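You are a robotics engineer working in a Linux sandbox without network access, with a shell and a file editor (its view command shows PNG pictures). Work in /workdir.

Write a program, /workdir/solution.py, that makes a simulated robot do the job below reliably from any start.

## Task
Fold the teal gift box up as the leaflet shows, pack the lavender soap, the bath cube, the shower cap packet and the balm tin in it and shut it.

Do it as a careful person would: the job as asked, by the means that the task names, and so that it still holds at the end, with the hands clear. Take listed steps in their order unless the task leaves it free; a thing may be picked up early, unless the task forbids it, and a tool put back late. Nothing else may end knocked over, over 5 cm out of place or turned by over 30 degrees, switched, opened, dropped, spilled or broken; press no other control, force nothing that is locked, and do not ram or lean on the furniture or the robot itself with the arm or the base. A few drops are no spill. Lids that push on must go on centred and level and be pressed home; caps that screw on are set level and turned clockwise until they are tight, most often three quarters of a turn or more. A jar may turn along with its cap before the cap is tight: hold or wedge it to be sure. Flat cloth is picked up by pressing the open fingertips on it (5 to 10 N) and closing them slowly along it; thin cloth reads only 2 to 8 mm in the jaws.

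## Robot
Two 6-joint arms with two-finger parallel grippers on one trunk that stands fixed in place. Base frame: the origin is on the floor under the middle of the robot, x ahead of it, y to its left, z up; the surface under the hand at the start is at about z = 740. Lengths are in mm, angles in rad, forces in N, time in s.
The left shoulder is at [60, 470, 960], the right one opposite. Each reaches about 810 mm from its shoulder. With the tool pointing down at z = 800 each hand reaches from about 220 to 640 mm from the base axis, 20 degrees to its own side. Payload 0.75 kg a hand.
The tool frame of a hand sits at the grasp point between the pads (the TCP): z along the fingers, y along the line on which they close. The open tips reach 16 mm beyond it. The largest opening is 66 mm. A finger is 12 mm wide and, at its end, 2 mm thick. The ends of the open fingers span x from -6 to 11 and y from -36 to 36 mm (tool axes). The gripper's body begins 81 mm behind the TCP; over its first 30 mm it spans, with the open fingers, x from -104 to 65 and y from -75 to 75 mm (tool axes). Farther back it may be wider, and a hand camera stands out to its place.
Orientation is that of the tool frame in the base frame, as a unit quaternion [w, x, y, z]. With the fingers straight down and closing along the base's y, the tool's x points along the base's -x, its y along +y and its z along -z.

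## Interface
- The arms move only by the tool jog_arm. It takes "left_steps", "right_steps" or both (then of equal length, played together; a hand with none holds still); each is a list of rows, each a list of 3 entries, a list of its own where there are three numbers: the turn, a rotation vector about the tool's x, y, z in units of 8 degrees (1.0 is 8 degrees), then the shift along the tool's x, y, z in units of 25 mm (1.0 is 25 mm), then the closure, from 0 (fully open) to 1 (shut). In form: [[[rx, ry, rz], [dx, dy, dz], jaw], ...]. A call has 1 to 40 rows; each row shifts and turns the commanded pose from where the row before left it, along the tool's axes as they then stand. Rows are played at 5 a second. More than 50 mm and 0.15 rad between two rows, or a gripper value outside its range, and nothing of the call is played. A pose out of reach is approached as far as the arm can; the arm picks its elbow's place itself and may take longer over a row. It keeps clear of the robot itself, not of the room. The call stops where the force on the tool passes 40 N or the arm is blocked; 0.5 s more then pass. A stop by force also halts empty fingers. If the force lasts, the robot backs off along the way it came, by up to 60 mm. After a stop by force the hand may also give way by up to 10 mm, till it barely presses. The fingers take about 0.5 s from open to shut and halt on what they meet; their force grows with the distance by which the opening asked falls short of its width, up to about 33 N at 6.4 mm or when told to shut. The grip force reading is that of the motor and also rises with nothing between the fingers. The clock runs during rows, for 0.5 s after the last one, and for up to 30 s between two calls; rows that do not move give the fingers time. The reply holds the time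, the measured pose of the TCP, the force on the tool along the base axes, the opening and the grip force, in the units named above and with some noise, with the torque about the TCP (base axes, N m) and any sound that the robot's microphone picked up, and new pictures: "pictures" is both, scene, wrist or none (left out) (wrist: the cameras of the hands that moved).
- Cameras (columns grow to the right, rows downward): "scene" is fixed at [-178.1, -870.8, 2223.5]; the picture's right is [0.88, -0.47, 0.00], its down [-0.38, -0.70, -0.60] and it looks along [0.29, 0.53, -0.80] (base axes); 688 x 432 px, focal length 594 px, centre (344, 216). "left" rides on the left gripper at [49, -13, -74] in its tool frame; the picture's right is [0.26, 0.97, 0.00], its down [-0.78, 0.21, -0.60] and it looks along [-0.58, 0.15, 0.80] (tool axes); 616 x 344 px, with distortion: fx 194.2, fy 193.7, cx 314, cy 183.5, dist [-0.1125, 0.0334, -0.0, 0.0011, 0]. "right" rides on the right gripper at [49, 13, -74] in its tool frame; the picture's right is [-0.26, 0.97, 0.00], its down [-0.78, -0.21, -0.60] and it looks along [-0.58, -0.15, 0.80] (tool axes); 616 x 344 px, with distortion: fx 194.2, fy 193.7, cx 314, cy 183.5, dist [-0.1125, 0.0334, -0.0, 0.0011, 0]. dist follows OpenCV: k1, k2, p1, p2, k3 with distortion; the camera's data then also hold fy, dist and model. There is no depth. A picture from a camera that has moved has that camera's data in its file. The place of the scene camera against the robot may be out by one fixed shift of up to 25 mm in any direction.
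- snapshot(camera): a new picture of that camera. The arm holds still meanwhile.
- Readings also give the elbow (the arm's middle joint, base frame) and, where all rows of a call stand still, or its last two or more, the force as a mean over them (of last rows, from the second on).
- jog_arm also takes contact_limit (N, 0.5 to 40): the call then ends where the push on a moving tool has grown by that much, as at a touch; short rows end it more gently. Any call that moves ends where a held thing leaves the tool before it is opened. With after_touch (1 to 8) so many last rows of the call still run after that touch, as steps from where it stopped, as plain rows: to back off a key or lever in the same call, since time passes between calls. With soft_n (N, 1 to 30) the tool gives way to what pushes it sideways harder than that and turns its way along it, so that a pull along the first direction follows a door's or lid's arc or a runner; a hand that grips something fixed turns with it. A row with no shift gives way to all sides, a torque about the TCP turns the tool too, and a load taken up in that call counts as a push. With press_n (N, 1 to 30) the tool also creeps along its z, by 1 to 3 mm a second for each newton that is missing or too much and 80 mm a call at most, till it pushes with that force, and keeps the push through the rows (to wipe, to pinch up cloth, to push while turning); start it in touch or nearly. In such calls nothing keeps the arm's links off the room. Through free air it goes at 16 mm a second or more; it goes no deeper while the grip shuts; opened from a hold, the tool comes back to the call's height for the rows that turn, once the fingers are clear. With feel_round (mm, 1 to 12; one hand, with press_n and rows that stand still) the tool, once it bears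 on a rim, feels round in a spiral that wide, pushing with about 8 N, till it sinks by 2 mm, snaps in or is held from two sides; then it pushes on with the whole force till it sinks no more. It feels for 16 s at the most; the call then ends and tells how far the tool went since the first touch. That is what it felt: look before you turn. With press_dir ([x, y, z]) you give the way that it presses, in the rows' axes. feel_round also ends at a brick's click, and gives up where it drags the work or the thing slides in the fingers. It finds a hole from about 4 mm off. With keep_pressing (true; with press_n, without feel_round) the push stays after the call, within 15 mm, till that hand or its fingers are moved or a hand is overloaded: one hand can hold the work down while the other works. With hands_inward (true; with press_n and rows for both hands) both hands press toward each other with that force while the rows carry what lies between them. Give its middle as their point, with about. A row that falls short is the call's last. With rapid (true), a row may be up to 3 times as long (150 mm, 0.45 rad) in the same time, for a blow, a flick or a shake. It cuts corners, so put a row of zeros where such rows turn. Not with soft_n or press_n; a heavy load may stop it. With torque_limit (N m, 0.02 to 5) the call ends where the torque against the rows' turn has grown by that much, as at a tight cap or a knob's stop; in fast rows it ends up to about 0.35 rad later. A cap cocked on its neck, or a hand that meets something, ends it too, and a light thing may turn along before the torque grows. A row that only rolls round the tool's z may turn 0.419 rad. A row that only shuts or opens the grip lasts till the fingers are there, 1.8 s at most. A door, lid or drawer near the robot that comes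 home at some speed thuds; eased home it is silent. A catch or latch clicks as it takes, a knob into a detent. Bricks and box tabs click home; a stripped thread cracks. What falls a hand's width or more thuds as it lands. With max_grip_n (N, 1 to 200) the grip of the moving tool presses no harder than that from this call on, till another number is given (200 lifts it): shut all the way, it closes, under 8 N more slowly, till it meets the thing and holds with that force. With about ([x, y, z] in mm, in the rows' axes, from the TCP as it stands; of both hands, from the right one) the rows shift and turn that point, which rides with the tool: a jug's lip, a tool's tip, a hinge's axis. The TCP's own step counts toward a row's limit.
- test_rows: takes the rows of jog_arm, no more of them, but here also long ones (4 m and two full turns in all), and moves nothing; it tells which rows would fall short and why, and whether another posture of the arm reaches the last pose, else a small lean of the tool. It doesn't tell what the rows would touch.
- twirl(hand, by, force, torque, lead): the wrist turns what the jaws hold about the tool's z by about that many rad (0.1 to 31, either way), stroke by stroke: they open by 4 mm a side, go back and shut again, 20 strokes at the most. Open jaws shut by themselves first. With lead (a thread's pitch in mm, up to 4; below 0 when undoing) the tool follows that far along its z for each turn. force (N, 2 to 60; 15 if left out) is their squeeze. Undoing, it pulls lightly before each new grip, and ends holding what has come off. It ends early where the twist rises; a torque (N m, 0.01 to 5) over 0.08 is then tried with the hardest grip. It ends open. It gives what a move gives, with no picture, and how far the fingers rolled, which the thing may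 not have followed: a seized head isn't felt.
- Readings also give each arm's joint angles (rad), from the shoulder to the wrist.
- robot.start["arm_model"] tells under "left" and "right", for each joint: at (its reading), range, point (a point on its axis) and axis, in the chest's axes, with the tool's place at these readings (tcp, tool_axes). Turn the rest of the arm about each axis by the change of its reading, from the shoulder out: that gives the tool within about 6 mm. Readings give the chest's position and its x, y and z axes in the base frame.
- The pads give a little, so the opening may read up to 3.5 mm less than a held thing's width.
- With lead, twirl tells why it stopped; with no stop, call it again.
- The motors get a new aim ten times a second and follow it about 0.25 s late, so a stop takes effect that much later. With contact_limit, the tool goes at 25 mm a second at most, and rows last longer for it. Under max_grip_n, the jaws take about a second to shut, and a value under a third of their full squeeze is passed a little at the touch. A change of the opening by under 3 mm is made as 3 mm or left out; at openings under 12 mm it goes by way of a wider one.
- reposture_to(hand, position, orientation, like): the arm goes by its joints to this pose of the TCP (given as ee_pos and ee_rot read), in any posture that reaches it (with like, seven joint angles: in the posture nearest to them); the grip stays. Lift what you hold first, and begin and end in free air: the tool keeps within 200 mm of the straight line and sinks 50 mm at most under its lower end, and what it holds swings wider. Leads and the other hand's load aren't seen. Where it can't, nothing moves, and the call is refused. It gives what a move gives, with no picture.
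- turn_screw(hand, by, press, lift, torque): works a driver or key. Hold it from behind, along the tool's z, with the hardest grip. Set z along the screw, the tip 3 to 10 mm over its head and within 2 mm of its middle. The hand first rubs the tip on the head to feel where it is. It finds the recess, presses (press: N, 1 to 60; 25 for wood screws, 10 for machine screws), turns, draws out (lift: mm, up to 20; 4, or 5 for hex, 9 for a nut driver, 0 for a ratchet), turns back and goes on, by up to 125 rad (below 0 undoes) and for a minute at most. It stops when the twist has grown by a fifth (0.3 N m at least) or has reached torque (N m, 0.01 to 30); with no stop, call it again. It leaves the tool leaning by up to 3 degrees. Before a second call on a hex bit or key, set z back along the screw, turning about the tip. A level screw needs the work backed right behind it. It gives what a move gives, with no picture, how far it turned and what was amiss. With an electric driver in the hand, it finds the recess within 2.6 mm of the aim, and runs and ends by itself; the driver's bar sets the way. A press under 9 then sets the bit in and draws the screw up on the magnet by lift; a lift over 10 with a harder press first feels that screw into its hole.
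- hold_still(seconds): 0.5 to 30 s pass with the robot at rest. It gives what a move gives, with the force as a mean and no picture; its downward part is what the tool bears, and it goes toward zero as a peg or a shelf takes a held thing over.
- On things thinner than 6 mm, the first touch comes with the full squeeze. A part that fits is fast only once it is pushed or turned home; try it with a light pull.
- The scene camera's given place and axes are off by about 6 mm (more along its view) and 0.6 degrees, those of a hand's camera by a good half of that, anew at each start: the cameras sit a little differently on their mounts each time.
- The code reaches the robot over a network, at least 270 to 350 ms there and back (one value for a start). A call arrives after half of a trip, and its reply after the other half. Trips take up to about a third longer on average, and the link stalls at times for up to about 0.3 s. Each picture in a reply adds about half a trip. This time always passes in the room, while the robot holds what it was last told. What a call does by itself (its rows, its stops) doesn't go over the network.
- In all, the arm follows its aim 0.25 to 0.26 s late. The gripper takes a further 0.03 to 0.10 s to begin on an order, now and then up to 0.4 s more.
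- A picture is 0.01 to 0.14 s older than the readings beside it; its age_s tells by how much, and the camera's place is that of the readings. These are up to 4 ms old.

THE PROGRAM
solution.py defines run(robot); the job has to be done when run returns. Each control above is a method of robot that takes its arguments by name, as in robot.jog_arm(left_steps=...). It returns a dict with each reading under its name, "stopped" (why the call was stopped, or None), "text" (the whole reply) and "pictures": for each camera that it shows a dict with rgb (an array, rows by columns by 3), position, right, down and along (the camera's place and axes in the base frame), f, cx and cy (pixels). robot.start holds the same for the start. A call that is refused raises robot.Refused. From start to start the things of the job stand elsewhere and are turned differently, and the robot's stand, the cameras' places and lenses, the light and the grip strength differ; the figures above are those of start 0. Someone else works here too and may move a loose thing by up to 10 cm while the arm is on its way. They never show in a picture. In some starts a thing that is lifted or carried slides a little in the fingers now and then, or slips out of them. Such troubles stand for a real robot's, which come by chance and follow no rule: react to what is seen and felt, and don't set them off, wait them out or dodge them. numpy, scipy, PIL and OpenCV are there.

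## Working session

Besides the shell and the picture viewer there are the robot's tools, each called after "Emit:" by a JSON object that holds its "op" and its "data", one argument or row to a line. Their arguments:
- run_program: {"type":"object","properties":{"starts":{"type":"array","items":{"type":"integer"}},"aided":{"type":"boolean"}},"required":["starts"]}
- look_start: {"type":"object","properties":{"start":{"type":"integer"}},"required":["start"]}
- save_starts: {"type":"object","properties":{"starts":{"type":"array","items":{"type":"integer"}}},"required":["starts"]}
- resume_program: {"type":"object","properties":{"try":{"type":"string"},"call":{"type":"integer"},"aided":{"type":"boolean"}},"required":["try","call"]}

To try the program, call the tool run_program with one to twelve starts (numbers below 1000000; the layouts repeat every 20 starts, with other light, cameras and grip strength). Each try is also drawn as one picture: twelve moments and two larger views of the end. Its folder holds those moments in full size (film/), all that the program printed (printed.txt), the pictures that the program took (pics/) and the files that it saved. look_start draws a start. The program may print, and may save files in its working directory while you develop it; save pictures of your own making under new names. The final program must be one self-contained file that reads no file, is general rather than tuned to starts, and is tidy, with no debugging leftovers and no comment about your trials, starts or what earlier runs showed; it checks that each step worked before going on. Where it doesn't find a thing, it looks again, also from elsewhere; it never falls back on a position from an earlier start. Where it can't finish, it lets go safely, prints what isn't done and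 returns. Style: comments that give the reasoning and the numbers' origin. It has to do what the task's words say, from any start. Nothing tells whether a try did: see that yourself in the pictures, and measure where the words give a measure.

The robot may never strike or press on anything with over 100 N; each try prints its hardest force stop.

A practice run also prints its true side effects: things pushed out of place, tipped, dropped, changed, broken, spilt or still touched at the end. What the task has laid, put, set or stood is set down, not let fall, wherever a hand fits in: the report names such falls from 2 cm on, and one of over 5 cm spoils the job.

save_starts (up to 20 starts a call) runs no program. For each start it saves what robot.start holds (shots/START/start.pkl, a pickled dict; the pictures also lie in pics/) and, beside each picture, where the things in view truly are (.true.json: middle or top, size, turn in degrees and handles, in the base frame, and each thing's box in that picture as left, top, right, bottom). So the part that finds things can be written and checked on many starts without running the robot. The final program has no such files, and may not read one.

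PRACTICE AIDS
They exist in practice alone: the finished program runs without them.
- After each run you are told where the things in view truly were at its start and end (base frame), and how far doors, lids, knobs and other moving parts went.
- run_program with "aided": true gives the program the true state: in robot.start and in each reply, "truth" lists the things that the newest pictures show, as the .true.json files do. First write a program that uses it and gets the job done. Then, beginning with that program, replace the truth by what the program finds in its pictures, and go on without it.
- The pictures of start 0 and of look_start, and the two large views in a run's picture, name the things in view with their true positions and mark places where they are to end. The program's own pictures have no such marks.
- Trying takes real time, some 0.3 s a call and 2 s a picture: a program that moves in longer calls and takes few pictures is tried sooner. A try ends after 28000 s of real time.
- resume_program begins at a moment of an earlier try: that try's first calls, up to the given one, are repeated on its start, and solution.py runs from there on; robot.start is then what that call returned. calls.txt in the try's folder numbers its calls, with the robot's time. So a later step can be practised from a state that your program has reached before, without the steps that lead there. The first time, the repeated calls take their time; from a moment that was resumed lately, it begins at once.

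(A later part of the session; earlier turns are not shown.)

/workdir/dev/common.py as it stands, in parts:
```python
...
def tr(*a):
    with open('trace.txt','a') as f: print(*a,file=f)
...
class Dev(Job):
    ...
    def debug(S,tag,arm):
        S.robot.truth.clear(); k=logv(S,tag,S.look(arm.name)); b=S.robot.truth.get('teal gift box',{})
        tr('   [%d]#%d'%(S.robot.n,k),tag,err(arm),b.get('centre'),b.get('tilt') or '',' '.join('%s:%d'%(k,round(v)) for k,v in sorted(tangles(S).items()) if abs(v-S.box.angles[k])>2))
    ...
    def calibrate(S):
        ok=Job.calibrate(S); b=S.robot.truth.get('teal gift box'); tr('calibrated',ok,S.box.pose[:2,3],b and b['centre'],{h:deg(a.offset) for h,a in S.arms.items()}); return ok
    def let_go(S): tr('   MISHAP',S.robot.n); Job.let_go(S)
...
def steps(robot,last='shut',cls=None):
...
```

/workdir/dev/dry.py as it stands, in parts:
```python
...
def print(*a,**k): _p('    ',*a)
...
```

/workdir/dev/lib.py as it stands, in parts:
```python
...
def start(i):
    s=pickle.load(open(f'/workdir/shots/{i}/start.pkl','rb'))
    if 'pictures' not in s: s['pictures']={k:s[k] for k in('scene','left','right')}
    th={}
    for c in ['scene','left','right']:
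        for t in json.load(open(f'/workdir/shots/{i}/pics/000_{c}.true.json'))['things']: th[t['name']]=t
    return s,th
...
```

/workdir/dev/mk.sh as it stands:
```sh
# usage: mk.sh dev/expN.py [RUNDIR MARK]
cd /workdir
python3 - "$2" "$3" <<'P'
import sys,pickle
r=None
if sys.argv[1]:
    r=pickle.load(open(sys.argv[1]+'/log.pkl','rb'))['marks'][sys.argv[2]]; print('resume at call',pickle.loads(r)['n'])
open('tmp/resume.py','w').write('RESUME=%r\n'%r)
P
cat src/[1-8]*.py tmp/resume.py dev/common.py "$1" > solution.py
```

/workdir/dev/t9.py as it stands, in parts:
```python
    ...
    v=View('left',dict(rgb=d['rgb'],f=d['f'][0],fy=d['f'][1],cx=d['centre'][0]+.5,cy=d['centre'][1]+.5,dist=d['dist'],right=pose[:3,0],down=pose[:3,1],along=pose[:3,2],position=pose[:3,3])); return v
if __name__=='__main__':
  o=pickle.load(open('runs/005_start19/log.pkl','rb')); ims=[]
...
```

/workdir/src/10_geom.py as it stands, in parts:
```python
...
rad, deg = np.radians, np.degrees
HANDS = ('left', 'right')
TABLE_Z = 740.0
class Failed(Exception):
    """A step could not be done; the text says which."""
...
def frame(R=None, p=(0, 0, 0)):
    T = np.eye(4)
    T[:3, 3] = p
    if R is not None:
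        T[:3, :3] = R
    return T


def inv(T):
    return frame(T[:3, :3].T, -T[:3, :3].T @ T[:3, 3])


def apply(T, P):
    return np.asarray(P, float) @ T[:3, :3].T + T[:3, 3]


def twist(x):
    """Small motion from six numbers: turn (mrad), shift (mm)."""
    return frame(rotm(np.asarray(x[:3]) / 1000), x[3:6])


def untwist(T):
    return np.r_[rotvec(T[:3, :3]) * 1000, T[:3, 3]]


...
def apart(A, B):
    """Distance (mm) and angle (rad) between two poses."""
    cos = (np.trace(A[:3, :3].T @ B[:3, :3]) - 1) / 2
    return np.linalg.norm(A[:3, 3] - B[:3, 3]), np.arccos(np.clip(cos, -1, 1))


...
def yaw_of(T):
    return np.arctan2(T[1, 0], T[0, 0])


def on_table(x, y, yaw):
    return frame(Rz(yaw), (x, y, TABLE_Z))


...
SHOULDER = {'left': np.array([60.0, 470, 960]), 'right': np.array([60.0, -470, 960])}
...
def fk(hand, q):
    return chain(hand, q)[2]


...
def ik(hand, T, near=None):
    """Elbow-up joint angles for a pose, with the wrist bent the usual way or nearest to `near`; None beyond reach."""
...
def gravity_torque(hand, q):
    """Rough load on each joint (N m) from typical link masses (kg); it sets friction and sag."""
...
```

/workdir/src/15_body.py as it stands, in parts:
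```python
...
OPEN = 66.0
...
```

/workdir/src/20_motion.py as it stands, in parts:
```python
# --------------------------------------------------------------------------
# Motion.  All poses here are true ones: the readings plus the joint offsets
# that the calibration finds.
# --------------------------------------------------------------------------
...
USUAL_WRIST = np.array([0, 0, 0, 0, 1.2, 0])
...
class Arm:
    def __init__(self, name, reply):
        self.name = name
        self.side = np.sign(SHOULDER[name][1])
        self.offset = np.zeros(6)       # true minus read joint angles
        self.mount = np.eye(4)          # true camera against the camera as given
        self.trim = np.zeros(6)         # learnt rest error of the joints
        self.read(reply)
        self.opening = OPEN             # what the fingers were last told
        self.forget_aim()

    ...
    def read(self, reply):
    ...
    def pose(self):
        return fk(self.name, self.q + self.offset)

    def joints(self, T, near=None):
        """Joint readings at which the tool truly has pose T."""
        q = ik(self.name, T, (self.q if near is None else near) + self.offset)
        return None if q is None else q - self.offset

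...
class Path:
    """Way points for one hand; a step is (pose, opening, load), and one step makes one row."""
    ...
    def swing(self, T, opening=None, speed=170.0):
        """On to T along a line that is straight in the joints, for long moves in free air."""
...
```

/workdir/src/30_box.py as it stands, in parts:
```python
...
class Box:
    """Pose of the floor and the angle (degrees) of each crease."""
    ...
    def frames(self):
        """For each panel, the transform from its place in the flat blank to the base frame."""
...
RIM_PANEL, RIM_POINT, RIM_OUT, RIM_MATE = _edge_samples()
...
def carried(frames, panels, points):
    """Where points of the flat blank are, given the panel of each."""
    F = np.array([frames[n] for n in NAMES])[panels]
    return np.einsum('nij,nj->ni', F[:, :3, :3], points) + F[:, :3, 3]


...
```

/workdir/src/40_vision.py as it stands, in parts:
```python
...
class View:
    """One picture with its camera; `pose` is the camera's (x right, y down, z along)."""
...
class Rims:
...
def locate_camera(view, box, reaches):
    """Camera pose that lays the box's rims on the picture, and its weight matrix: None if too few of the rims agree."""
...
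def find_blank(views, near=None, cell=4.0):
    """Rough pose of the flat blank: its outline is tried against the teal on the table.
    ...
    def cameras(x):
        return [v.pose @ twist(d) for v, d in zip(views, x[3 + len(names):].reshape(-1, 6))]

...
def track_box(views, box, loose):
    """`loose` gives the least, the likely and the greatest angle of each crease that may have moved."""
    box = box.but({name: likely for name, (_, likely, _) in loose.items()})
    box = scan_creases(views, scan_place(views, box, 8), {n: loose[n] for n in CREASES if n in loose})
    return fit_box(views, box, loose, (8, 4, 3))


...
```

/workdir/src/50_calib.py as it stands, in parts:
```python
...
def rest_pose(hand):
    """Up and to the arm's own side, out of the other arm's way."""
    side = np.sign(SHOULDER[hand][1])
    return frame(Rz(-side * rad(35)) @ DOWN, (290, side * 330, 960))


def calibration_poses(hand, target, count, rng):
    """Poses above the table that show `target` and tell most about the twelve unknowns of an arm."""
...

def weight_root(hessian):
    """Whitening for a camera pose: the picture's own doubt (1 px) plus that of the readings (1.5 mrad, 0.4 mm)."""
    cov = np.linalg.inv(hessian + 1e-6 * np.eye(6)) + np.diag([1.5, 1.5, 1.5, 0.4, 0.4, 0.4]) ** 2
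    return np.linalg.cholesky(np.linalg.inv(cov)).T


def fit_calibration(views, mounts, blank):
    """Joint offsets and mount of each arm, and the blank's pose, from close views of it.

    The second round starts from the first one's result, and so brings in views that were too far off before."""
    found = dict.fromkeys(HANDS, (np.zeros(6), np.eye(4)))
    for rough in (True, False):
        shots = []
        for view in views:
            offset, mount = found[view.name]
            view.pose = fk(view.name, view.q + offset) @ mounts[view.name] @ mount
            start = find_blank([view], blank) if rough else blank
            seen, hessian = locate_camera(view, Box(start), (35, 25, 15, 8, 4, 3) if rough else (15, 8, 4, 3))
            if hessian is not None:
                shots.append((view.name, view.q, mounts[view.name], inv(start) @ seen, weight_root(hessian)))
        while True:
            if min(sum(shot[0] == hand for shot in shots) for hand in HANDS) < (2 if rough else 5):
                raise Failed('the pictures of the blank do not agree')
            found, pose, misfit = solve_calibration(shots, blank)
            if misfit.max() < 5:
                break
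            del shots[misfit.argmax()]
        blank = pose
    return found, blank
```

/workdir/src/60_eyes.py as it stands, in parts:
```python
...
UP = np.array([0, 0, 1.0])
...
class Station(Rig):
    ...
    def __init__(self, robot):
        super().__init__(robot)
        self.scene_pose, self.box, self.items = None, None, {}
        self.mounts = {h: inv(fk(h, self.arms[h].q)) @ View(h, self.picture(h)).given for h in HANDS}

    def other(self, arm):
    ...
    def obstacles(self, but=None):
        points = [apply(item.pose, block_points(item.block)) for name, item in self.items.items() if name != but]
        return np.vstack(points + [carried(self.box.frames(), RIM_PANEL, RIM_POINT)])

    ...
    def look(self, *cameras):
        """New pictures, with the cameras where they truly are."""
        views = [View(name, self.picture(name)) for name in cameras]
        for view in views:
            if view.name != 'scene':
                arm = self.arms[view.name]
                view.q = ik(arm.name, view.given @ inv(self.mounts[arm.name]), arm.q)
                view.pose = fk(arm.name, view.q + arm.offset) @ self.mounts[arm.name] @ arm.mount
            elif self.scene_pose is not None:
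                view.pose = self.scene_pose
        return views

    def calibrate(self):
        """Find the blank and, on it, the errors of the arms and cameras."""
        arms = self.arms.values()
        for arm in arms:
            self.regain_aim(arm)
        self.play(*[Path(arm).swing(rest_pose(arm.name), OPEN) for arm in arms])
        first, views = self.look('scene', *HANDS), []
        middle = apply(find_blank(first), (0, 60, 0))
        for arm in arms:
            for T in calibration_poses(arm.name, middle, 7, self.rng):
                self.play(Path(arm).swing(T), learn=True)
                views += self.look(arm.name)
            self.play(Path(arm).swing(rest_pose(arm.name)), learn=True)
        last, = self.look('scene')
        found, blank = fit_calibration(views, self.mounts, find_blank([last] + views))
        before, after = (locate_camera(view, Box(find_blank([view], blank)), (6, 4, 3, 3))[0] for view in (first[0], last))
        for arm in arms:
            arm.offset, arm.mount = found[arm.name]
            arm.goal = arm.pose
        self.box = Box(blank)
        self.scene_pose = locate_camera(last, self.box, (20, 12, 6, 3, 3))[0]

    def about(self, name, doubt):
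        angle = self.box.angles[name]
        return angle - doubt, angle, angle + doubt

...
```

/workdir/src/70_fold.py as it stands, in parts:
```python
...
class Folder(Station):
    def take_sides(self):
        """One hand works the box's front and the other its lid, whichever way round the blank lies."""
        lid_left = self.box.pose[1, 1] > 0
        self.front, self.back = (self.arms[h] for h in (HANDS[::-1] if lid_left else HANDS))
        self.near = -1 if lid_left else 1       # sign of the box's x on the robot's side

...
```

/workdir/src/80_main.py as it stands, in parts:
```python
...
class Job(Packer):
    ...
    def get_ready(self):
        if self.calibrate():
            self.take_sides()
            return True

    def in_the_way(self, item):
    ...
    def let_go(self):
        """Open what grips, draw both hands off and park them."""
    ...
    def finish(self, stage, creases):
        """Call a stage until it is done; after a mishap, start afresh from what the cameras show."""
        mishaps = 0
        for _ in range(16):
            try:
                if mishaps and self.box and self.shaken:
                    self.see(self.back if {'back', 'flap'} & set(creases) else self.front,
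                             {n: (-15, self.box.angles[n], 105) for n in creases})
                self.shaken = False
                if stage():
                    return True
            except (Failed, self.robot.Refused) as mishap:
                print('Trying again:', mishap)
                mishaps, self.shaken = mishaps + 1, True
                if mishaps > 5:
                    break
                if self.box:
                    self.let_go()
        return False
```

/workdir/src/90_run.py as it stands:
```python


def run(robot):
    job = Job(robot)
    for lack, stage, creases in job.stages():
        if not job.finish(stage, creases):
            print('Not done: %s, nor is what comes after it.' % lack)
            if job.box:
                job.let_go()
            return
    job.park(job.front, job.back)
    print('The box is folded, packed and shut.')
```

```bash
cd /workdir; python3 - <<'E'
p='src/60_eyes.py'; s=open(p).read()
old=s[s.index('    def calibrate(self):'):s.index('    def about(self')]
new='''    def calibrate(self):
        """Find the blank and, on it, the errors of the arms and cameras."""
        arms = self.arms.values()
        for arm in arms:
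            self.regain_aim(arm)
        self.play(*[Path(arm).swing(rest_pose(arm.name), OPEN) for arm in arms])
        (before, *others), views = self.look('scene', *HANDS), []
        middle = apply(find_blank([before] + others), (0, 60, 0))
        for arm in arms:
            for T in calibration_poses(arm.name, middle, 7, self.rng):
                self.play(Path(arm).swing(T), learn=True)
                views += self.look(arm.name)
            self.play(Path(arm).swing(rest_pose(arm.name)), learn=True)
        after, = self.look('scene')
        found, blank = fit_calibration(views, self.mounts, find_blank([after] + views))
        before.pose = locate_camera(after, Box(blank), (20, 12, 6, 3, 3))[0]
        if apart(track_box([before], Box(blank), {}).pose, blank)[0] > 5:
            raise Failed('the blank was moved while it was measured')
        self.box, self.scene_pose = Box(blank), before.pose
        for arm in arms:
            arm.offset, arm.mount = found[arm.name]
            arm.goal = arm.pose

'''
s=s.replace(old,new)
s=s.replace("""        self.scene_pose, self.box, self.items = None, None, {}
""","""        self.scene_pose, self.box, self.items = None, None, {}
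        self.rng = np.random.default_rng(0)
""")
s=s.replace("""        return np.vstack(points + [carried(self.box.frames(), RIM_PANEL, RIM_POINT)])""","""        return np.vstack(points + [carried(self.box.frames(), RIM_PANEL, RIM_POINT) if self.box else UP * TABLE_Z])""")
open(p,'w').write(s)
p='src/80_main.py'; s=open(p).read()
s=s.replace("""        if self.calibrate():
            self.take_sides()
            return True
""","""        self.calibrate()
        self.take_sides()
        return True
""")
s=s.replace("""                if self.box:
                    self.let_go()
        return False""","""                self.let_go()
        return False""")
open(p,'w').write(s)
p='src/90_run.py'; s=open(p).read()
s=s.replace("""            if job.box:
                job.let_go()
""","""            job.let_go()
""")
open(p,'w').write(s)
p='dev/common.py'; s=open(p).read()
s=s.replace("ok=Job.calibrate(S); b=S.robot.truth.get('teal gift box'); tr('calibrated',ok,S.box.pose[:2,3],b and b['centre'],{h:deg(a.offset) for h,a in S.arms.items()}); return ok","Job.calibrate(S); b=S.robot.truth.get('teal gift box'); tr('calibrated',S.box.pose[:2,3],b and b['centre'],*[deg(a.offset) for h,a in S.arms.items()])")
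open(p,'w').write(s)
E
cat > dev/t29.py <<'E'
# replay the calibration from a run's pictures
exec(open('/workdir/dev/lib.py').read())
def load(f):
    d=json.load(open(f[:-4]+'.json')); d['rgb']=cv2.imread(f)[...,::-1].copy(); return d
_sc=solve_calibration
def solve_calibration(shots,blank):
    f,b,m=_sc(shots,blank); print('  ',*[deg(f[h][0]) for h in HANDS],b[:2,3],'%.1f'%deg(yaw_of(b)),m); return f,b,m
for run in sys.argv[1:]:
    st=int(run.split('start')[1]); s0,th=start(st%20)
    files=[f for f in sorted(glob.glob(run+'/pics/*.png')) if '/000_' not in f]
    class Fake: start=s0
    class J(Job):
        def picture(S,c):
            if not files or c not in files[0]: raise Failed('out of pictures')
            d=load(files.pop(0))
            if c!='scene' and hasattr(S,'mounts'): S.arms[c].q=ik(c,View(c,d).given@inv(S.mounts[c]),USUAL_WRIST)
            return d
        def play(S,*p,**k): pass
        def regain_aim(S,a): pass
    S=J(Fake); t=time.time(); b=th['teal gift box']; print(run,b['centre'],b['yaw'])
    try: S.calibrate(); print('ok %.0f s'%(time.time()-t))
    except Failed as e: print(e)
E
python3 dev/t29.py runs/046_start0 runs/046_start12 runs/046_start6 runs/046_start15 runs/045_start19 2>&1 | cut -c1-220
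```

```text
runs/046_start0 [371.0, 22.0, 741.0] -149.0
   [-1.   0.3 -0.6  1.2 -0.6 -5. ] [-0.9 -0.1 -0.1  1.3  1.3 -4.8] [371.3  19.4] -150.0 [1.6 1.1 2.  2.  1.6 1.5 2.1 1.9 2.  2.9 1.6 1.9 1.4 1. ]
   [-1.   0.3 -0.6  1.2 -0.6 -5. ] [-0.9 -0.1 -0.1  1.3  1.3 -4.8] [371.3  19.4] -150.0 [1.6 1.1 1.9 1.9 1.6 1.5 2.2 2.1 2.  2.8 1.7 1.9 1.5 1. ]
ok 5 s
runs/046_start12 [460.0, -18.0, 741.0] -173.0
   [-0.5  0.2 -0.4  1.   0.5  2.6] [ 0.3  0.1  0.1 -2.2  1.2  2.3] [457.9 -20.3] -173.5 [0.9 0.8 0.9 0.7 0.7 0.5 0.7 0.9 0.5 1.4 1.1 1.1 0.7 1.1]
   [-0.6  0.2 -0.4  1.   0.5  2.6] [ 0.3  0.1  0.1 -2.2  1.2  2.3] [457.9 -20.3] -173.5 [0.9 0.8 0.9 0.7 0.7 0.5 0.7 0.8 0.6 1.3 0.6 1.2 0.7 1.2]
ok 5 s
runs/046_start6 [438.0, 40.0, 741.0] 154.0
   [-0.2  0.2 -0.3  0.9  0.1  0.4] [ 0.4 -0.2  0.3 -0.3 -2.   5.2] [440.7  40.8] 154.4 [0.5 0.8 0.7 0.9 0.6 0.6 0.9 0.9 1.3 0.7 0.7 0.6 0.8 0.9]
   [-0.2  0.2 -0.3  0.9  0.1  0.4] [ 0.4 -0.2  0.3 -0.3 -2.   5.2] [440.7  40.8] 154.4 [0.5 0.8 0.7 0.9 0.6 0.6 0.8 0.9 1.3 0.6 0.7 0.5 0.8 0.9]
ok 5 s
runs/046_start15 [403.0, -57.0, 741.0] -173.0
   [ 1.5 -0.3  0.8 -1.9  1.1 -3.1] [-1.2 -0.6  0.6  5.7 -1.3 -0.8] [403.8 -51.5] -172.1 [ 1.4  0.8  0.8  1.8  1.2  1.5  1.1  1.9  3.1 11.8  1.3  2. ]
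   [ 1.6 -0.3  0.7 -1.9  1.1 -3.1] [-1.3 -0.4  0.4  5.7 -1.2 -0.8] [404.2 -51.3] -172.1 [1.3 0.8 0.8 1.8 1.2 1.4 1.1 2.3 2.5 1.4 1.8]
   [ 1.5 -0.3  0.8 -1.9  1.1 -3. ] [-1.2 -0.5  0.5  5.7 -1.3 -0.7] [403.9 -51.1] -172.1 [1.4 0.8 0.9 2.  1.4 1.5 1.3 2.2 1.8 2.  1.  1.9 1.  2.8]
ok 6 s
runs/045_start19 [440.0, 63.0, 741.0] -177.0
   [-1.9  0.2 -0.1  2.8 -2.  -3.1] [-1.4 -0.1  0.3  2.   1.2 -1.9] [441.7  58. ] -177.5 [0.8 0.8 0.6 0.6 0.7 0.7 0.5 1.  1.  0.6 0.4 0.5 0.8]
   [-1.9  0.2 -0.1  2.8 -2.1 -3.1] [-1.4 -0.1  0.3  2.   1.2 -1.9] [441.8  58. ] -177.5 [0.9 0.7 0.7 0.6 0.7 0.7 1.1 0.5 1.  1.1 0.7 0.4 0.5 0.8]
ok 6 s
```

```bash
cd /workdir; sed -n 1,200p runs/046_start0/trace.txt | cut -c1-170 | grep -v spot | tail -62; cat dev/show.py
```

```text
== mark clear call 70 t 193.0
[80]#14 v3 388,47,-166 !off [ 0.5 -3.6] tilt 0 
[92]#15 v3 392,54,-172 !off [ 0.8 -3.3] tilt 0 
[102]#16 v2 386,48,-177 !off [ 0.7 -3.7] tilt 0 
[112]#17 v3 387,50,-177 !off [ 0.5 -3.8] tilt 0 side-:5
[122]#18 v3 388,51,-174 !off [ 0.8 -3.1] tilt 0 side-:18
[135]#19 v4 386,49,-173 !off [ 1.9 -4.6] tilt 0 side-:88 ear_f-:-6(!-8) ear_b-:-8
== mark sideF call 136 t 428.5
[147]#20 v3 412,47,-176 !off [ 0.9 -4.2] tilt 0 
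[158]#21 v3 414,51,-179 !off [-0.5 -3.6] tilt 0 
[171]#22 v3 418,53,-180 !off [-0.5 -5.5] tilt 0 side+:6
[184]#23 v3 422,51,179 !off [-1.  -5.8] tilt 0 side+:17
[192]#24 v2 425,46,178 !off [ 0.9 -4.3] tilt 0 side+:90 ear_f+:-3(!-17) ear_b+:-17
== mark sideN call 193 t 622.3
[204]#25 v3 399,56,179 ear_f+:-3(!-17)
[217]#26 v3 398,52,180 !off [ 1.3 -4. ] tilt 0 ear_f-:86 side-:88 ear_f+:-3(!-17)
== mark earfF call 218 t 725.5
[229]#27 v3 398,51,180 !off [ 0.  -3.9] tilt 0 ear_f+:87 side+:90
== mark earfN call 230 t 779.1
[240]#28 v2 390,-8,-179 !off [-0.7 -3. ] tilt 0 
[253]#29 v3 388,-4,180 ear_b-:92 side-:87
== mark earbF call 254 t 880.2
[264]#30 v3 388,-4,180 ear_b+:93 side+:90
== mark earbN call 265 t 934.4
[276]#31 v3 394,56,180 !off [ 0.6 -3.5] tilt 0 
[294]#32 v3 393,52,180 !off [ 0.  -3.3] tilt 0 inner:10
[300]#33 v2 395,51,180 !off [ 1.7 -4. ] tilt 0 front:44 inner:12
== mark front call 301 t 1053.1
[311]#34 v3 393,47,180 !off [ 1.1 -4.2] tilt 0 inner:69(!66) front:34
   STOP 319 stopped in row 13 (left hand): the held thing left the tool; the commanded pose is now the measured one
   SOUND 328 click, click
[333]#35 v2 392,40,-180 !off [-2.1 -3.9] tilt 0 front:89
== mark inner call 334 t 1168.8
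[358]#36 v4 395,46,180 flap:-0
[372]#37 v3 394,47,180 flap:-1
[386]#38 v3 394,48,180 flap:-1
[404]#39 v4 395,47,180 flap:-0
[416]#40 v3 394,48,180 flap:2
[432]#41 v4 395,48,180 flap:22
[441]#42 v3 395,48,-180 back:39 lid:-2 flap:26
== mark back call 442 t 1512.0
[451]#43 v3 394,51,180 wing-:64 back:37 lid:-2 flap:7(!11)
[461]#44 v3 394,47,178 wing-:103 back:35 lid:-1 flap:10
== mark wingF call 462 t 1608.2
[471]#45 v3 392,45,178 wing+:65 back:37 lid:-3 flap:4
[482]#46 v4 392,45,178 wing+:65 back:38 lid:-3 flap:5
[493]#47 v4 394,48,178 wing+:64 back:37 lid:-2 flap:3(!5)
[504]#48 v4 394,47,178 wing+:65 back:37 lid:-3 flap:2(!5)
[513]#49 v3 395,49,178 wing+:64 back:37 lid:-3 flap:0(!5)
[524]#50 v4 395,48,178 wing+:65 back:37 lid:-4 flap:3
[535]#51 v4 395,48,178 wing+:65 back:37 lid:-4 flap:2(!5)
[547]#52 v4 395,48,178 wing+:66 back:38 lid:-6 flap:6
[556]#53 v3 396,49,178 wing+:64 back:37 lid:-4 flap:1(!5)
[567]#54 v4 395,47,178 wing+:65 back:38 lid:-6 flap:5
[578]#55 v4 395,48,177 wing+:65 back:37 lid:-4 flap:3(!5)
[589]#56 v4 394,48,177 wing+:65 back:37 lid:-4 flap:3
[598]#57 v3 395,49,177 wing+:62 back:36 lid:-5 flap:3(!5)
[609]#58 v4 395,48,177 !off [ 0.6 -3. ] tilt 0 wing+:65 back:36 lid:-5 flap:3
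[618]#59 v3 396,49,177 wing+:63 back:36 lid:-4 flap:2(!5)
[627]#60 v3 396,49,177 wing+:64 back:37 lid:-5 flap:2(!5)
NOT DONE the wings are not in
   MISHAP 627
# usage: show.py RUN k [k...]  -> tmp/v.png : logged views with the fitted model (red) and true angles (green)
exec(open('/workdir/dev/lib.py').read())
o=pickle.load(open(sys.argv[1]+'/log.pkl','rb')); ims=[]
for k in map(int,sys.argv[2:]):
    s=o['shots'][k]
    for v in s['views']:
        V=logged_view(v); z=2 if V.name=='scene' else 1
        im=cv2.resize(((V.rgb[...,::-1]/255.)**.75*255).astype('u1'),None,fx=z,fy=z,interpolation=cv2.INTER_CUBIC)
        b=Box(*s['fit'])
        if any(abs(b.angles[n]-a)>4 for n,a in s['ang'].items()): draw(V,b.but(s['ang']),z,col=(0,255,0),im=im)
        draw(V,b,z,im=im)
        if z==2:
            c=(V.project(apply(b.pose,(0,50,0)))[0]*2).astype(int); x0=int(np.clip(c[0]-308,0,im.shape[1]-616)); y0=int(np.clip(c[1]-172,0,im.shape[0]-344)); im=im[y0:y0+344,x0:x0+616].copy()
        cv2.putText(im,'%d:%s %s'%(k,s['tag'],V.name),(3,14),0,.5,(0,0,255),1); ims.append(im)
while len(ims)%2: ims.append(ims[0]*0)
cv2.imwrite('/workdir/tmp/v.png',np.vstack([np.hstack(ims[r:r+2]) for r in range(0,len(ims),2)]))
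```

```bash
cd /workdir; cat > dev/t31.py <<'E'
# which extra terms explain the calibration residuals?
exec(open('/workdir/dev/lib.py').read())
import os
def load(f):
    d=json.load(open(f[:-4]+'.json')); d['rgb']=cv2.imread(f)[...,::-1].copy(); return d
_sc=solve_calibration; LAST={}
def solve_calibration(shots,blank):
    f,b,m=_sc(shots,blank); LAST.update(shots=list(shots),blank=b,found=f); return f,b,m
def get(run):
    c='tmp/cal_'+run.split('/')[-1]+'.pkl'
    if os.path.exists(c): return pickle.load(open(c,'rb'))
    st=int(run.split('start')[1]); s0,th=start(st%20)
    files=[f for f in sorted(glob.glob(run+'/pics/*.png')) if '/000_' not in f]
    class Fake: start=s0
    class J(Job):
        def picture(S,c):
            d=load(files.pop(0))
            if c!='scene' and hasattr(S,'mounts'): S.arms[c].q=ik(c,View(c,d).given@inv(S.mounts[c]),USUAL_WRIST)
            return d
        def play(S,*p,**k): pass
        def regain_aim(S,a): pass
    J(Fake).calibrate(); pickle.dump(dict(LAST),open(c,'wb')); return dict(LAST)
EXT={'none':(0,0,lambda h,q,e:0*q),
 'gain':(6,20.,lambda h,q,e:e*(q-[0,.6,1.5,0,1,0])/1000),
 'flex':(6,10.,lambda h,q,e:e*gravity_torque(h,q)*[1,.1,.3,1,1,1]/1000),
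 'lash':(6,10.,lambda h,q,e:e*np.tanh(gravity_torque(h,q)/.03)/1000),
 'sin2':(12,10.,lambda h,q,e:(e[:6]*np.sin(2*q)+e[6:]*np.cos(2*q))/1000),
 'base':(6,5.,None),'loose mount':(0,0,lambda h,q,e:0*q)}
if __name__=='__main__':
  for run in sys.argv[1:]:
    D=get(run); shots,blank=D['shots'],D['blank']; print(run,len(shots))
    for name,(n,sg,f) in EXT.items():
        m=(3 if name=='loose mount' else 1)
        spread=np.r_[np.tile(np.r_[[60.0]*6,[5.0*m]*3,[4.0*m]*3,[sg]*n],2),100,50,50]; N=12+n
        def errors(x):
            pose=on_table(blank[0,3]+x[-2],blank[1,3]+x[-1],yaw_of(blank)+x[-3]/1000); out=[]
            for h,q,mount,seen,root in shots:
                a=x[N*HANDS.index(h):][:N]
                T=fk(h,q+a[:6]/1000+(f(h,q,a[12:]) if f else 0))
                if not f: S=frame(None,SHOULDER[h]); T=S@twist(a[12:])@inv(S)@T
                out.append(root@untwist(inv(pose@seen)@T@mount@twist(a[6:12])))
            return np.concatenate(out+[x/spread])
        r=least_squares(errors,np.zeros(len(spread)),x_scale=spread); k=6*len(shots)
        print('  %-11s chi2 %.1f prior %.1f'%(name,(r.fun[:k]**2).sum(),(r.fun[k:]**2).sum()),*[r.x[N*i+(12 if n else 6):N*i+N].round() for i in (0,1)])
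E
python3 dev/t31.py runs/046_start0 runs/046_start15 runs/046_start12 runs/046_start6 runs/045_start19 2>&1 | cut -c1-200
```

```text
runs/046_start0 14
  none        chi2 47.0 prior 5.7 [-2.  0. -0. -2. -1.  0.] [-2.  1. -0.  1.  0. -2.]
  gain        chi2 34.3 prior 6.3 [ 3.  9.  6. -3.  6.  0.] [ 3.  6.  4. -1.  1. -0.]
  flex        chi2 36.7 prior 7.4 [  0.   4.   1.   3. -12.  -3.] [ 0.  1. -2.  1. -0. -1.]
  lash        chi2 40.2 prior 5.6 [-0.  0. -0.  1. -2. -0.] [ 0. -0. -0.  0.  0.  0.]
  sin2        chi2 23.1 prior 8.2 [-3.  1. -2. -2. -0.  2.  1. -4. -3. -0. -3. -3.] [ 0.  2. -2. -0. -9.  0. -1. -1.  4.  0.  5.  4.]
  base        chi2 3.4 prior 8.1 [-0.  5. -0. -0.  1. -1.] [ 4.  4. -0.  0. -1. -1.]
  loose mount chi2 46.9 prior 4.6 [-2.  3. -4. -2. -1.  0.] [-2.  3. -4.  1.  0. -2.]
runs/046_start15 14
  none        chi2 38.8 prior 11.8 [-2. -4. -3.  3.  2. -8.] [ 3. -2. -2. -0.  0.  1.]
  gain        chi2 25.9 prior 11.1 [ 4.  6.  4. -3.  5.  1.] [ 0.  2.  2.  3. -1. -0.]
  flex        chi2 26.4 prior 12.9 [-0. -1. -2.  4. -1. -2.] [-0.  1. -6. -4. -2. -2.]
  lash        chi2 28.8 prior 11.9 [-0. -0.  0.  2. -0. -1.] [-0. -0.  0. -2.  1.  0.]
  sin2        chi2 21.9 prior 12.2 [ 1.  3. -4. -4. -3.  3.  2. -3.  2. -1. -3.  1.] [-6.  1.  1.  3. -0.  3.  1.  1.  1. -1.  2. -2.]
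  base        chi2 6.3 prior 14.4 [ 1. -4.  0.  0.  3.  0.] [ 7. -3. -0. -0. -3.  0.]
  loose mount chi2 38.7 prior 5.3 [-2. -2. -6.  3.  2. -9.] [ 3. -2. -2. -0.  0.  1.]
runs/046_start12 14
  none        chi2 10.5 prior 7.7 [-2.  3.  2. -1. -0.  7.] [-1.  3.  2.  3.  1.  4.]
  gain        chi2 5.7 prior 7.4 [-2.  0.  1.  0.  0. -0.] [-1. -4. -4. -2. -1.  0.]
  flex        chi2 6.1 prior 8.1 [ 0. -1. -3.  0. -2. -2.] [-0. -0.  2.  3.  2.  0.]
  lash        chi2 6.3 prior 7.9 [-0.  0. -0.  0. -0. -1.] [-0. -0.  0.  2.  1. -0.]
  sin2        chi2 4.3 prior 7.5 [-1. -1. -1.  0. -0. -0. -1. -1. -0. -1. -0.  0.] [-4. -0.  3. -1. -2.  1.  2.  3.  0.  0.  1. -0.]
  base        chi2 3.8 prior 7.9 [-1.  1. -0. -0. -0. -2.] [-3.  1.  0.  0.  0. -1.]
  loose mount chi2 10.4 prior 2.3 [-2.  1.  4. -1. -0.  7.] [-1.  2.  4.  3.  1.  4.]
runs/046_start6 14
  none        chi2 8.6 prior 9.2 [ 4.  1.  0.  4. -2. -0.] [-5. -0.  0.  0. -0.  7.]
  gain        chi2 6.9 prior 8.7 [-0. -4. -1.  1.  0.  0.] [-2. -4. -2.  1. -0. -0.]
  flex        chi2 7.5 prior 9.2 [-0. -3.  1. -1. -1. -1.] [ 0. -2.  1. -1. -3.  0.]
  lash        chi2 8.2 prior 9.0 [-0.  0. -0. -0. -0. -0.] [ 0. -0.  0. -0.  1.  0.]
  sin2        chi2 6.8 prior 8.9 [ 1. -0.  1.  0. -1.  0.  0.  2.  0. -0.  0.  0.] [-1. -1.  1.  1.  0.  0.  1.  2.  0. -1.  0. -0.]
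  base        chi2 5.3 prior 9.2 [ 0. -0. -0.  0. -1.  1.] [ 1.  2.  0. -0.  1.  0.]
  loose mount chi2 8.6 prior 3.4 [ 4.  0.  0.  4. -2. -0.] [-6. -3.  4.  1. -0.  7.]
runs/045_start19 14
  none        chi2 8.3 prior 8.0 [ 0.  1.  0.  0.  3. -1.] [ 1.  2.  1.  2.  1. -7.]
  gain        chi2 4.7 prior 7.6 [-0.  1.  0. -1.  1.  0.] [4. 5. 4. 0. 1. 0.]
  flex        chi2 5.0 prior 8.2 [-0.  1.  3.  2.  1. -1.] [-0.  1.  0. -2.  0.  1.]
  lash        chi2 5.4 prior 8.1 [-0.  0. -0.  1.  0. -0.] [-0. -0.  0. -1. -0.  0.]
  sin2        chi2 3.8 prior 7.6 [ 1.  2. -1. -1. -1.  0. -0. -0.  0.  0. -1. -0.] [-1. -0. -3.  0. -1.  0. -2. -4.  1. -0. -1.  1.]
  base        chi2 4.0 prior 8.2 [ 2.  2. -0. -0. -0.  1.] [ 1. -2. -0.  0.  0.  1.]
  loose mount chi2 8.3 prior 3.6 [ 0.  3. -2.  0.  3. -1.] [ 1.  3. -0.  2.  1. -8.]
```

```bash
cd /workdir; cat > dev/t32.py <<'E'
__name__='x'; exec(open('/workdir/dev/t31.py').read())
for run in sys.argv[1:]:
    D=get(run); shots,blank=D['shots'],D['blank']; print(run,len(shots))
    for name,sg,gl in (('global tilt',[1e-3]*6,[5,5,1e-3]),('global tilt+z',[1e-3]*6,[5,5,3]),('arm tilt',[5,5,1e-3,1e-3,1e-3,1e-3],[1e-3]*3),('arm shift',[1e-3]*3+[4]*3,[1e-3]*3),('arm both',[5,5,1e-3,3,3,3],[1e-3]*3)):
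        spread=np.r_[np.tile(np.r_[[60.0]*6,[5.0]*3,[4.0]*3,sg],2),gl,100,50,50]; N=18
        def errors(x):
            pose=on_table(blank[0,3]+x[-2],blank[1,3]+x[-1],yaw_of(blank)+x[-3]/1000)@twist([x[-6],x[-5],0,0,0,x[-4]]); out=[]
            for h,q,mount,seen,root in shots:
                a=x[N*HANDS.index(h):][:N]
                T=fk(h,q+a[:6]/1000); S=frame(None,SHOULDER[h]); T=S@twist(a[12:])@inv(S)@T
                out.append(root@untwist(inv(pose@seen)@T@mount@twist(a[6:12])))
            return np.concatenate(out+[x/spread])
        r=least_squares(errors,np.zeros(len(spread)),x_scale=spread); k=6*len(shots)
        print('  %-13s chi2 %.1f prior %.1f'%(name,(r.fun[:k]**2).sum(),(r.fun[k:]**2).sum()),*[r.x[N*i+12:N*i+N].round(1) for i in (0,1)],r.x[-6:-3])
E
python3 dev/t32.py runs/046_start0 runs/046_start15 runs/046_start12 runs/046_start6 runs/045_start19 2>&1 | cut -c1-200; python3 - <<'E'
import pickle
for i in (0,15,12,6,19,3):
    s=pickle.load(open(f'/workdir/shots/{i}/start.pkl','rb')); print(i,s['chest position'],s['chest axes'],[j['point'] for j in s['arm_model']['left']['joints']][:2] if 'joints' in s['arm_model']['left'] else list(s['arm_model']['left']))
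E
```

```text
runs/046_start0 14
  global tilt   chi2 31.5 prior 6.8 [-0.  0. -0. -0.  0. -0.] [ 0.  0. -0.  0. -0. -0.] [3.5 3.  0. ]
  global tilt+z chi2 6.9 prior 8.8 [-0.  0. -0. -0.  0. -0.] [ 0.  0. -0.  0. -0.  0.] [3.5 5.3 3.3]
  arm tilt      chi2 9.8 prior 9.3 [ 0.1  6.5 -0.  -0.   0.  -0. ] [ 3.4  5.4 -0.   0.  -0.  -0. ] [-0. -0.  0.]
  arm shift     chi2 22.1 prior 6.6 [-0.   0.  -0.  -0.1  2.1 -0.5] [ 0.   0.  -0.   0.2 -2.1 -1.3] [0. 0. 0.]
  arm both      chi2 3.4 prior 8.4 [-0.4  4.9 -0.  -0.1  0.9 -1.2] [ 3.5  3.8 -0.   0.1 -0.9 -0.9] [0. 0. 0.]
runs/046_start15 14
  global tilt   chi2 31.2 prior 11.8 [-0.  0.  0.  0.  0. -0.] [ 0.  0. -0. -0. -0. -0.] [ 2.7 -0.4  0. ]
  global tilt+z chi2 26.6 prior 12.1 [ 0.  0.  0.  0.  0. -0.] [ 0.  0. -0. -0. -0.  0.] [2.1 0.5 1.4]
  arm tilt      chi2 18.6 prior 13.9 [ 2.4  2.3  0.   0.   0.  -0. ] [ 6.  -1.1 -0.  -0.  -0.  -0. ] [-0. -0.  0.]
  arm shift     chi2 27.7 prior 11.4 [ 0.  -0.   0.   0.   1.4 -0.6] [ 0.   0.  -0.  -0.  -1.4 -0.5] [ 0. -0.  0.]
  arm both      chi2 6.5 prior 15.0 [ 1.2 -3.8  0.   0.   2.2 -0.1] [ 6.5 -2.5 -0.  -0.  -2.2  0.3] [ 0. -0. -0.]
runs/046_start12 14
  global tilt   chi2 6.7 prior 7.5 [ 0.  0. -0. -0.  0. -0.] [-0.  0.  0.  0. -0. -0.] [-1.9 -0.4  0. ]
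  global tilt+z chi2 5.3 prior 7.4 [ 0.  0. -0. -0. -0.  0.] [-0.  0.  0.  0.  0. -0.] [-1.7  0.1  1. ]
  arm tilt      chi2 6.2 prior 8.2 [-0.4  1.  -0.  -0.   0.  -0. ] [-3.3  1.1  0.   0.  -0.  -0. ] [-0. -0.  0.]
  arm shift     chi2 7.9 prior 7.6 [-0.   0.  -0.  -0.   0.1 -1.4] [-0.  -0.   0.   0.  -0.1 -0.6] [-0.  0.  0.]
  arm both      chi2 3.8 prior 8.1 [-0.5  0.7 -0.  -0.  -0.1 -1.4] [-3.3  0.8  0.   0.   0.1 -0.8] [-0. -0.  0.]
runs/046_start6 14
  global tilt   chi2 7.4 prior 9.2 [ 0. -0. -0.  0. -0.  0.] [ 0.  0.  0. -0.  0.  0.] [ 0.4  1.3 -0. ]
  global tilt+z chi2 6.6 prior 9.3 [-0. -0. -0.  0. -0.  0.] [ 0.  0.  0. -0.  0.  0.] [ 0.8  1.  -0.7]
  arm tilt      chi2 6.8 prior 9.2 [-0.4 -1.3 -0.   0.  -0.   0. ] [ 1.2  1.3  0.  -0.   0.   0. ] [-0.  0. -0.]
  arm shift     chi2 7.5 prior 9.1 [ 0.  -0.  -0.   0.  -0.4  0.4] [ 0.   0.   0.  -0.   0.4  0.1] [ 0.  0. -0.]
  arm both      chi2 5.3 prior 9.3 [-0.  -0.4 -0.   0.  -0.5  0.5] [ 1.   2.1  0.  -0.   0.5  0.2] [ 0.  0. -0.]
runs/045_start19 14
  global tilt   chi2 8.1 prior 8.0 [ 0.  0. -0. -0. -0.  0.] [-0. -0. -0.  0.  0.  0.] [ 0.3 -0.1 -0. ]
  global tilt+z chi2 6.7 prior 7.8 [ 0.  0. -0. -0. -0. -0.] [-0. -0. -0.  0.  0.  0.] [ 0.3 -0.2 -1. ]
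  arm tilt      chi2 4.6 prior 8.6 [ 2.4  1.4 -0.  -0.  -0.   0. ] [ 1.2 -2.5 -0.   0.   0.   0. ] [ 0.  0. -0.]
  arm shift     chi2 6.8 prior 7.7 [ 0.   0.  -0.  -0.3 -0.2  0.7] [ 0.  -0.  -0.   0.3  0.2  0.9] [ 0. -0. -0.]
  arm both      chi2 4.0 prior 8.3 [ 2.3  1.7 -0.  -0.1 -0.2  0.5] [ 1.2 -1.8 -0.   0.1  0.2  0.7] [ 0.  0. -0.]
0 [0.0, 0.0, 960.1] [[1.0, 0.0, 0.0], [0.0, 1.0, 0.0], [0.0, 0.0, 1.0]] ['at', 'range', 'point', 'axis', 'slides', 'tcp', 'tool_axes']
15 [-0.0, 0.1, 960.0] [[1.0, 0.0, 0.0], [0.0, 1.0, 0.0], [0.0, 0.0, 1.0]] ['at', 'range', 'point', 'axis', 'slides', 'tcp', 'tool_axes']
12 [-0.0, -0.1, 959.9] [[1.0, 0.0, 0.0], [0.0, 1.0, 0.0], [0.0, 0.0, 1.0]] ['at', 'range', 'point', 'axis', 'slides', 'tcp', 'tool_axes']
6 [0.1, -0.1, 960.0] [[1.0, 0.0, 0.0], [0.0, 1.0, 0.0], [0.0, 0.0, 1.0]] ['at', 'range', 'point', 'axis', 'slides', 'tcp', 'tool_axes']
19 [-0.0, -0.0, 960.2] [[1.0, 0.0, 0.0], [0.0, 1.0, 0.0], [0.0, 0.0, 1.0]] ['at', 'range', 'point', 'axis', 'slides', 'tcp', 'tool_axes']
3 [0.0, 0.1, 960.1] [[1.0, 0.0, 0.0], [0.0, 1.0, 0.0], [0.0, 0.0, 1.0]] ['at', 'range', 'point', 'axis', 'slides', 'tcp', 'tool_axes']
```

```bash
cd /workdir; python3 - <<'E'
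p='src/20_motion.py'; s=open(p).read()
s=s.replace("""        self.offset = np.zeros(6)       # true minus read joint angles
""","""        self.offset = np.zeros(6)       # true minus read joint angles
        self.base = np.eye(4)           # slight tilt and shift of the whole arm
""")
s=s.replace("return fk(self.name, self.q + self.offset)","return self.base @ fk(self.name, self.q + self.offset)")
s=s.replace("q = ik(self.name, T, (self.q if near is None else near) + self.offset)","q = ik(self.name, inv(self.base) @ T, (self.q if near is None else near) + self.offset)")
s=s.replace("""the readings plus the joint offsets
# that the calibration finds.""","""the readings plus the errors that
# the calibration finds.""")
open(p,'w').write(s)
p='src/50_calib.py'; s=open(p).read()
old=s[s.index('def solve_calibration'):s.index('def weight_root')]
new='''def camera_pose(hand, q, mount, errors):
    """Where a hand's camera truly is, given the arm's errors: of the joints, of its base and of the camera's mount."""
    return errors[1] @ fk(hand, q + errors[0]) @ mount @ errors[2]


def solve_calibration(shots, blank):
    """The errors of both arms and the blank's pose, from (hand, joints, mount, camera in box frame, weight)."""
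    # Spreads (mrad, mm) as stated for the robot: some degrees a joint; about 0.3 degrees and 4 mm a mount.
    spread = np.r_[np.tile(np.repeat([60.0, 60, 4, 2, 5, 4], 3), 2), 100, 50, 50]

    def unpack(x):
        arms = {h: (e[:6] / 1000, frame(None, SHOULDER[h]) @ twist(e[6:12]) @ frame(None, -SHOULDER[h]), twist(e[12:]))
                for h, e in zip(HANDS, x[:36].reshape(2, 18))}
        return arms, on_table(blank[0, 3] + x[37], blank[1, 3] + x[38], yaw_of(blank) + x[36] / 1000)

    def errors(x):
        arms, pose = unpack(x)
        return [root @ untwist(inv(pose @ seen) @ camera_pose(h, q, mount, arms[h])) for h, q, mount, seen, root in shots]

    fit = least_squares(lambda x: np.concatenate(errors(x) + [x / spread]), np.zeros(len(spread)), x_scale=spread,
                        loss='soft_l1', f_scale=2)
    return (*unpack(fit.x), np.array([np.linalg.norm(e) for e in errors(fit.x)]))


'''
s=s.replace(old,new)
s=s.replace("found = dict.fromkeys(HANDS, (np.zeros(6), np.eye(4)))","found = dict.fromkeys(HANDS, (np.zeros(6), np.eye(4), np.eye(4)))")
s=s.replace("""            offset, mount = found[view.name]
            view.pose = fk(view.name, view.q + offset) @ mounts[view.name] @ mount
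""","""            view.pose = camera_pose(view.name, view.q, mounts[view.name], found[view.name])
""")
s=s.replace('"""Joint offsets and mount of each arm, and','"""The errors of each arm, and')
s=s.replace("plus that of the readings (1.5 mrad, 0.4 mm)","plus that of the readings (1 mrad, 0.3 mm)").replace("np.diag([1.5, 1.5, 1.5, 0.4, 0.4, 0.4])","np.diag([1, 1, 1, 0.3, 0.3, 0.3])")
open(p,'w').write(s)
p='src/60_eyes.py'; s=open(p).read()
s=s.replace("view.pose = fk(arm.name, view.q + arm.offset) @ self.mounts[arm.name] @ arm.mount","view.pose = camera_pose(arm.name, view.q, self.mounts[arm.name], (arm.offset, arm.base, arm.mount))")
s=s.replace("arm.offset, arm.mount = found[arm.name]","arm.offset, arm.base, arm.mount = found[arm.name]")
open(p,'w').write(s)
E
python3 dev/t29.py runs/046_start0 runs/046_start12 runs/046_start6 runs/046_start15 runs/045_start19 2>&1 | cut -c1-220
cat > dev/exp_sq.py <<'E'
class X(Dev):
    def play(S,*p,**k):
        Dev.play(S,*p,**k)
        if S.on: S.debug('p',p[0].arm)
    def squeeze(S,arm,name):
        S.on=True; Dev.squeeze(S,arm,name); S.on=False; raise SystemExit
    on=False
def run(robot):
    try: steps(robot,'wingN',X)
    except SystemExit: pass
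E
sed -i "s/class X(Dev):/class X(Dev):/" dev/exp_sq.py; sh dev/mk.sh dev/exp_sq.py runs/046_start0 wingF
```

```text
runs/046_start0 [371.0, 22.0, 741.0] -149.0
   [-0.9 -0.2 -0.4  1.3 -0.6 -5. ] [-0.9 -0.2 -0.1  1.2  1.3 -4.9] [370.9  19.9] -149.8 [0.4 0.6 0.7 0.8 0.5 0.6 0.3 0.5 0.4 0.7 0.8 0.7 0.6 0.5]
   [-0.9 -0.2 -0.4  1.3 -0.6 -5. ] [-0.9 -0.2 -0.1  1.2  1.3 -4.9] [370.9  19.9] -149.8 [0.4 0.6 0.7 0.8 0.5 0.6 0.3 0.5 0.4 0.7 0.7 0.7 0.6 0.5]
ok 6 s
runs/046_start12 [460.0, -18.0, 741.0] -173.0
   [-0.6  0.1 -0.3  1.   0.6  2.6] [ 0.4 -0.1  0.2 -2.1  1.2  2.4] [457.3 -20.1] -173.5 [0.5 0.4 1.  0.5 0.6 0.5 0.3 0.9 0.7 0.6 0.8 1.  0.4 0.4]
   [-0.6  0.1 -0.3  1.   0.6  2.6] [ 0.4 -0.2  0.2 -2.1  1.2  2.3] [457.3 -20.2] -173.5 [0.5 0.4 1.  0.4 0.6 0.5 0.3 0.9 0.8 0.6 0.4 0.9 0.4 0.4]
ok 6 s
runs/046_start6 [438.0, 40.0, 741.0] 154.0
   [-0.2  0.3 -0.3  0.8  0.1  0.4] [ 0.3 -0.2  0.4 -0.4 -2.   5.1] [441.   40.5] 154.4 [0.3 0.9 0.8 0.9 0.7 0.6 0.9 0.8 0.9 0.3 0.6 0.8 0.7 0.3]
   [-0.2  0.3 -0.3  0.8  0.1  0.4] [ 0.3 -0.2  0.4 -0.4 -2.   5.1] [441.   40.6] 154.4 [0.3 0.9 0.8 0.9 0.7 0.6 0.9 0.8 0.9 0.3 0.6 0.8 0.7 0.3]
ok 6 s
runs/046_start15 [403.0, -57.0, 741.0] -173.0
   [ 1.3 -0.2  0.6 -2.   1.1 -3.2] [-1.1 -0.3  0.5  5.7 -1.4 -0.7] [403.1 -51.6] -172.1 [ 0.7  0.8  0.9  1.   0.6  0.8  0.9  0.6  1.6 12.3  0.9  1.4]
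   [ 1.4 -0.2  0.6 -2.   1.1 -3.2] [-1.1 -0.1  0.3  5.6 -1.4 -0.7] [403.6 -51.2] -172.1 [0.7 0.8 0.9 1.  0.6 0.8 0.9 0.9 0.6 0.5 0.8]
   [ 1.4 -0.2  0.6 -2.   1.1 -3.2] [-1.1 -0.   0.3  5.6 -1.4 -0.7] [403.7 -51.3] -172.1 [0.7 0.7 0.9 1.  0.6 0.8 0.9 0.9 0.6 1.  0.9 0.6 0.5 1.1]
ok 8 s
runs/045_start19 [440.0, 63.0, 741.0] -177.0
   [-1.8  0.  -0.1  2.8 -2.  -3.1] [-1.4  0.1  0.2  2.   1.2 -1.9] [442.1  58.2] -177.5 [0.4 0.4 0.4 0.5 0.6 0.5 0.5 0.8 1.  0.4 0.6 0.4 0.7]
   [-1.8  0.  -0.1  2.8 -2.  -3.1] [-1.4  0.1  0.2  2.   1.2 -1.9] [442.1  58.2] -177.5 [0.4 0.3 0.4 0.5 0.6 0.6 0.9 0.5 0.8 1.  0.4 0.6 0.4 0.7]
ok 6 s
resume at call 462
```

Emit:
{"op": "resume_program", "data": {
  "try": "046_start0",
  "call": 462,
  "aided": true
}}

```text
start 0: the program ran to its end; ended at 1692 s after 20 calls; force stops 0; side effects: guest box is still touched; picture: runs/047_start0/film.png
truly, at the start (base frame, mm): teal gift box middle [371.0, 22.0, 741.0], turned -149.0 degrees; lavender soap middle [511.0, 389.0, 751.0], turned -59.0 degrees; teal gift box inside top [371.0, 21.0, 742.0], turned -149.0 degrees; bath cube middle [369.0, -318.0, 752.0], turned 39.0 degrees; shower cap packet middle [520.0, -380.0, 749.0], turned -158.0 degrees; balm tin middle [269.0, 344.0, 750.0], turned 25.0 degrees; teal gift box left front ear middle [421.0, 176.0, 741.0], turned to -0.0 degrees (shut 90.0, open 0.0); teal gift box wall top middle [302.0, 138.0, 741.0], turned to -0.0 degrees (shut 90.0, open 0.0); teal gift box front wall middle [317.0, 113.0, 741.0], turned to -0.0 degrees (shut 90.0, open 0.0); teal gift box inner wall middle [288.0, 162.0, 741.0], turned to -0.0 degrees (shut 90.0, open 0.0); teal gift box right back ear middle [320.0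, -130.0, 741.0], turned to 0.0 degrees (shut 90.0, open 0.0); teal gift box left side middle [476.0, 85.0, 741.0], turned to 0.0 degrees (shut 90.0, open 0.0); teal gift box back wall middle [425.0, -68.0, 741.0], turned to -0.0 degrees (shut 90.0, open 0.0); teal gift box right side middle [266.0, -40.0, 741.0], turned to 0.0 degrees (shut 90.0, open 0.0); teal gift box right lid wing middle [382.0, -217.0, 741.0], turned to 0.0 degrees (shut 90.0, open 0.0); teal gift box lid middle [477.0, -156.0, 741.0], turned to 0.0 degrees (shut 90.0, open 0.0)
truly, at the end (base frame, mm): teal gift box middle [391.0, 48.0, 741.0], turned 178.0 degrees; lavender soap middle [511.0, 389.0, 751.0], turned -59.0 degrees; teal gift box inside top [391.0, 47.0, 742.0], turned 178.0 degrees; bath cube middle [415.0, -508.0, 752.0], turned 1.0 degrees; shower cap packet middle [543.0, -446.0, 749.0], turned -179.0 degrees; balm tin middle [269.0, 344.0, 750.0], turned 25.0 degrees; teal gift box inner wall middle [393.0, 123.0, 768.0], turned to 93.0 degrees (shut 90.0, open 0.0); teal gift box wall top middle [393.0, 125.0, 793.0], turned to 86.2 degrees (shut 90.0, open 0.0); teal gift box left side middle [488.0, 45.0, 767.0], turned to 89.1 degrees (shut 90.0, open 0.0); teal gift box right side middle [295.0, 50.0, 767.0], turned to 89.1 degrees (shut 90.0, open 0.0); teal gift box back wall middle [389.0, -53.0, 757.0], turned to 37.2 degrees (shut 90.0, open 0.0); teal gift box left back ear middle [458.0, -31.0, 767.0], turned to 90.6 degrees (shut 90.0, open 0.0); teal gift box right back ear middle [321.0, -27.0, 767.0], turned to 91.5 degrees (shut 90.0, open 0.0); teal gift box lid flap middle [384.0, -214.0, 875.0], turned to 5.3 degrees (shut 90.0, open 0.0); teal gift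 box right lid wing middle [285.0, -125.0, 833.0], turned to 64.1 degrees (shut 90.0, open 0.0); teal gift box lid middle [386.0, -135.0, 816.0], turned to -1.9 degrees (shut 90.0, open 0.0)
truly, parts that move: teal gift box left front ear turns from 90 (shut) to 0 (open) degrees: -0 at the start, -20.9 to 146.1 on the way, 89.6 at the end; teal gift box wall top turns from 90 (shut) to 0 (open) degrees: -0 at the start, -0.2 to 88.8 on the way, 86.2 at the end; teal gift box front wall turns from 90 (shut) to 0 (open) degrees: -0 at the start, -0.2 to 90.5 on the way, 89.5 at the end; teal gift box inner wall turns from 90 (shut) to 0 (open) degrees: -0 at the start, -0 to 126.5 on the way, 93 at the end; teal gift box right back ear turns from 90 (shut) to 0 (open) degrees: 0 at the start, -34.9 to 154.6 on the way, 91.5 at the end; teal gift box left side turns from 90 (shut) to 0 (open) degrees: 0 at the start, 0 to 146.7 on the way, 89.1 at the end; teal gift box back wall turns from 90 (shut) to 0 (open) degrees: -0 at the start, -2.1 to 90.5 on the way, 37.2 at the end; teal gift box right side turns from 90 (shut) to 0 (open) degrees: 0 at the start, 0 to 151.5 on the way, 89.1 at the end
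```

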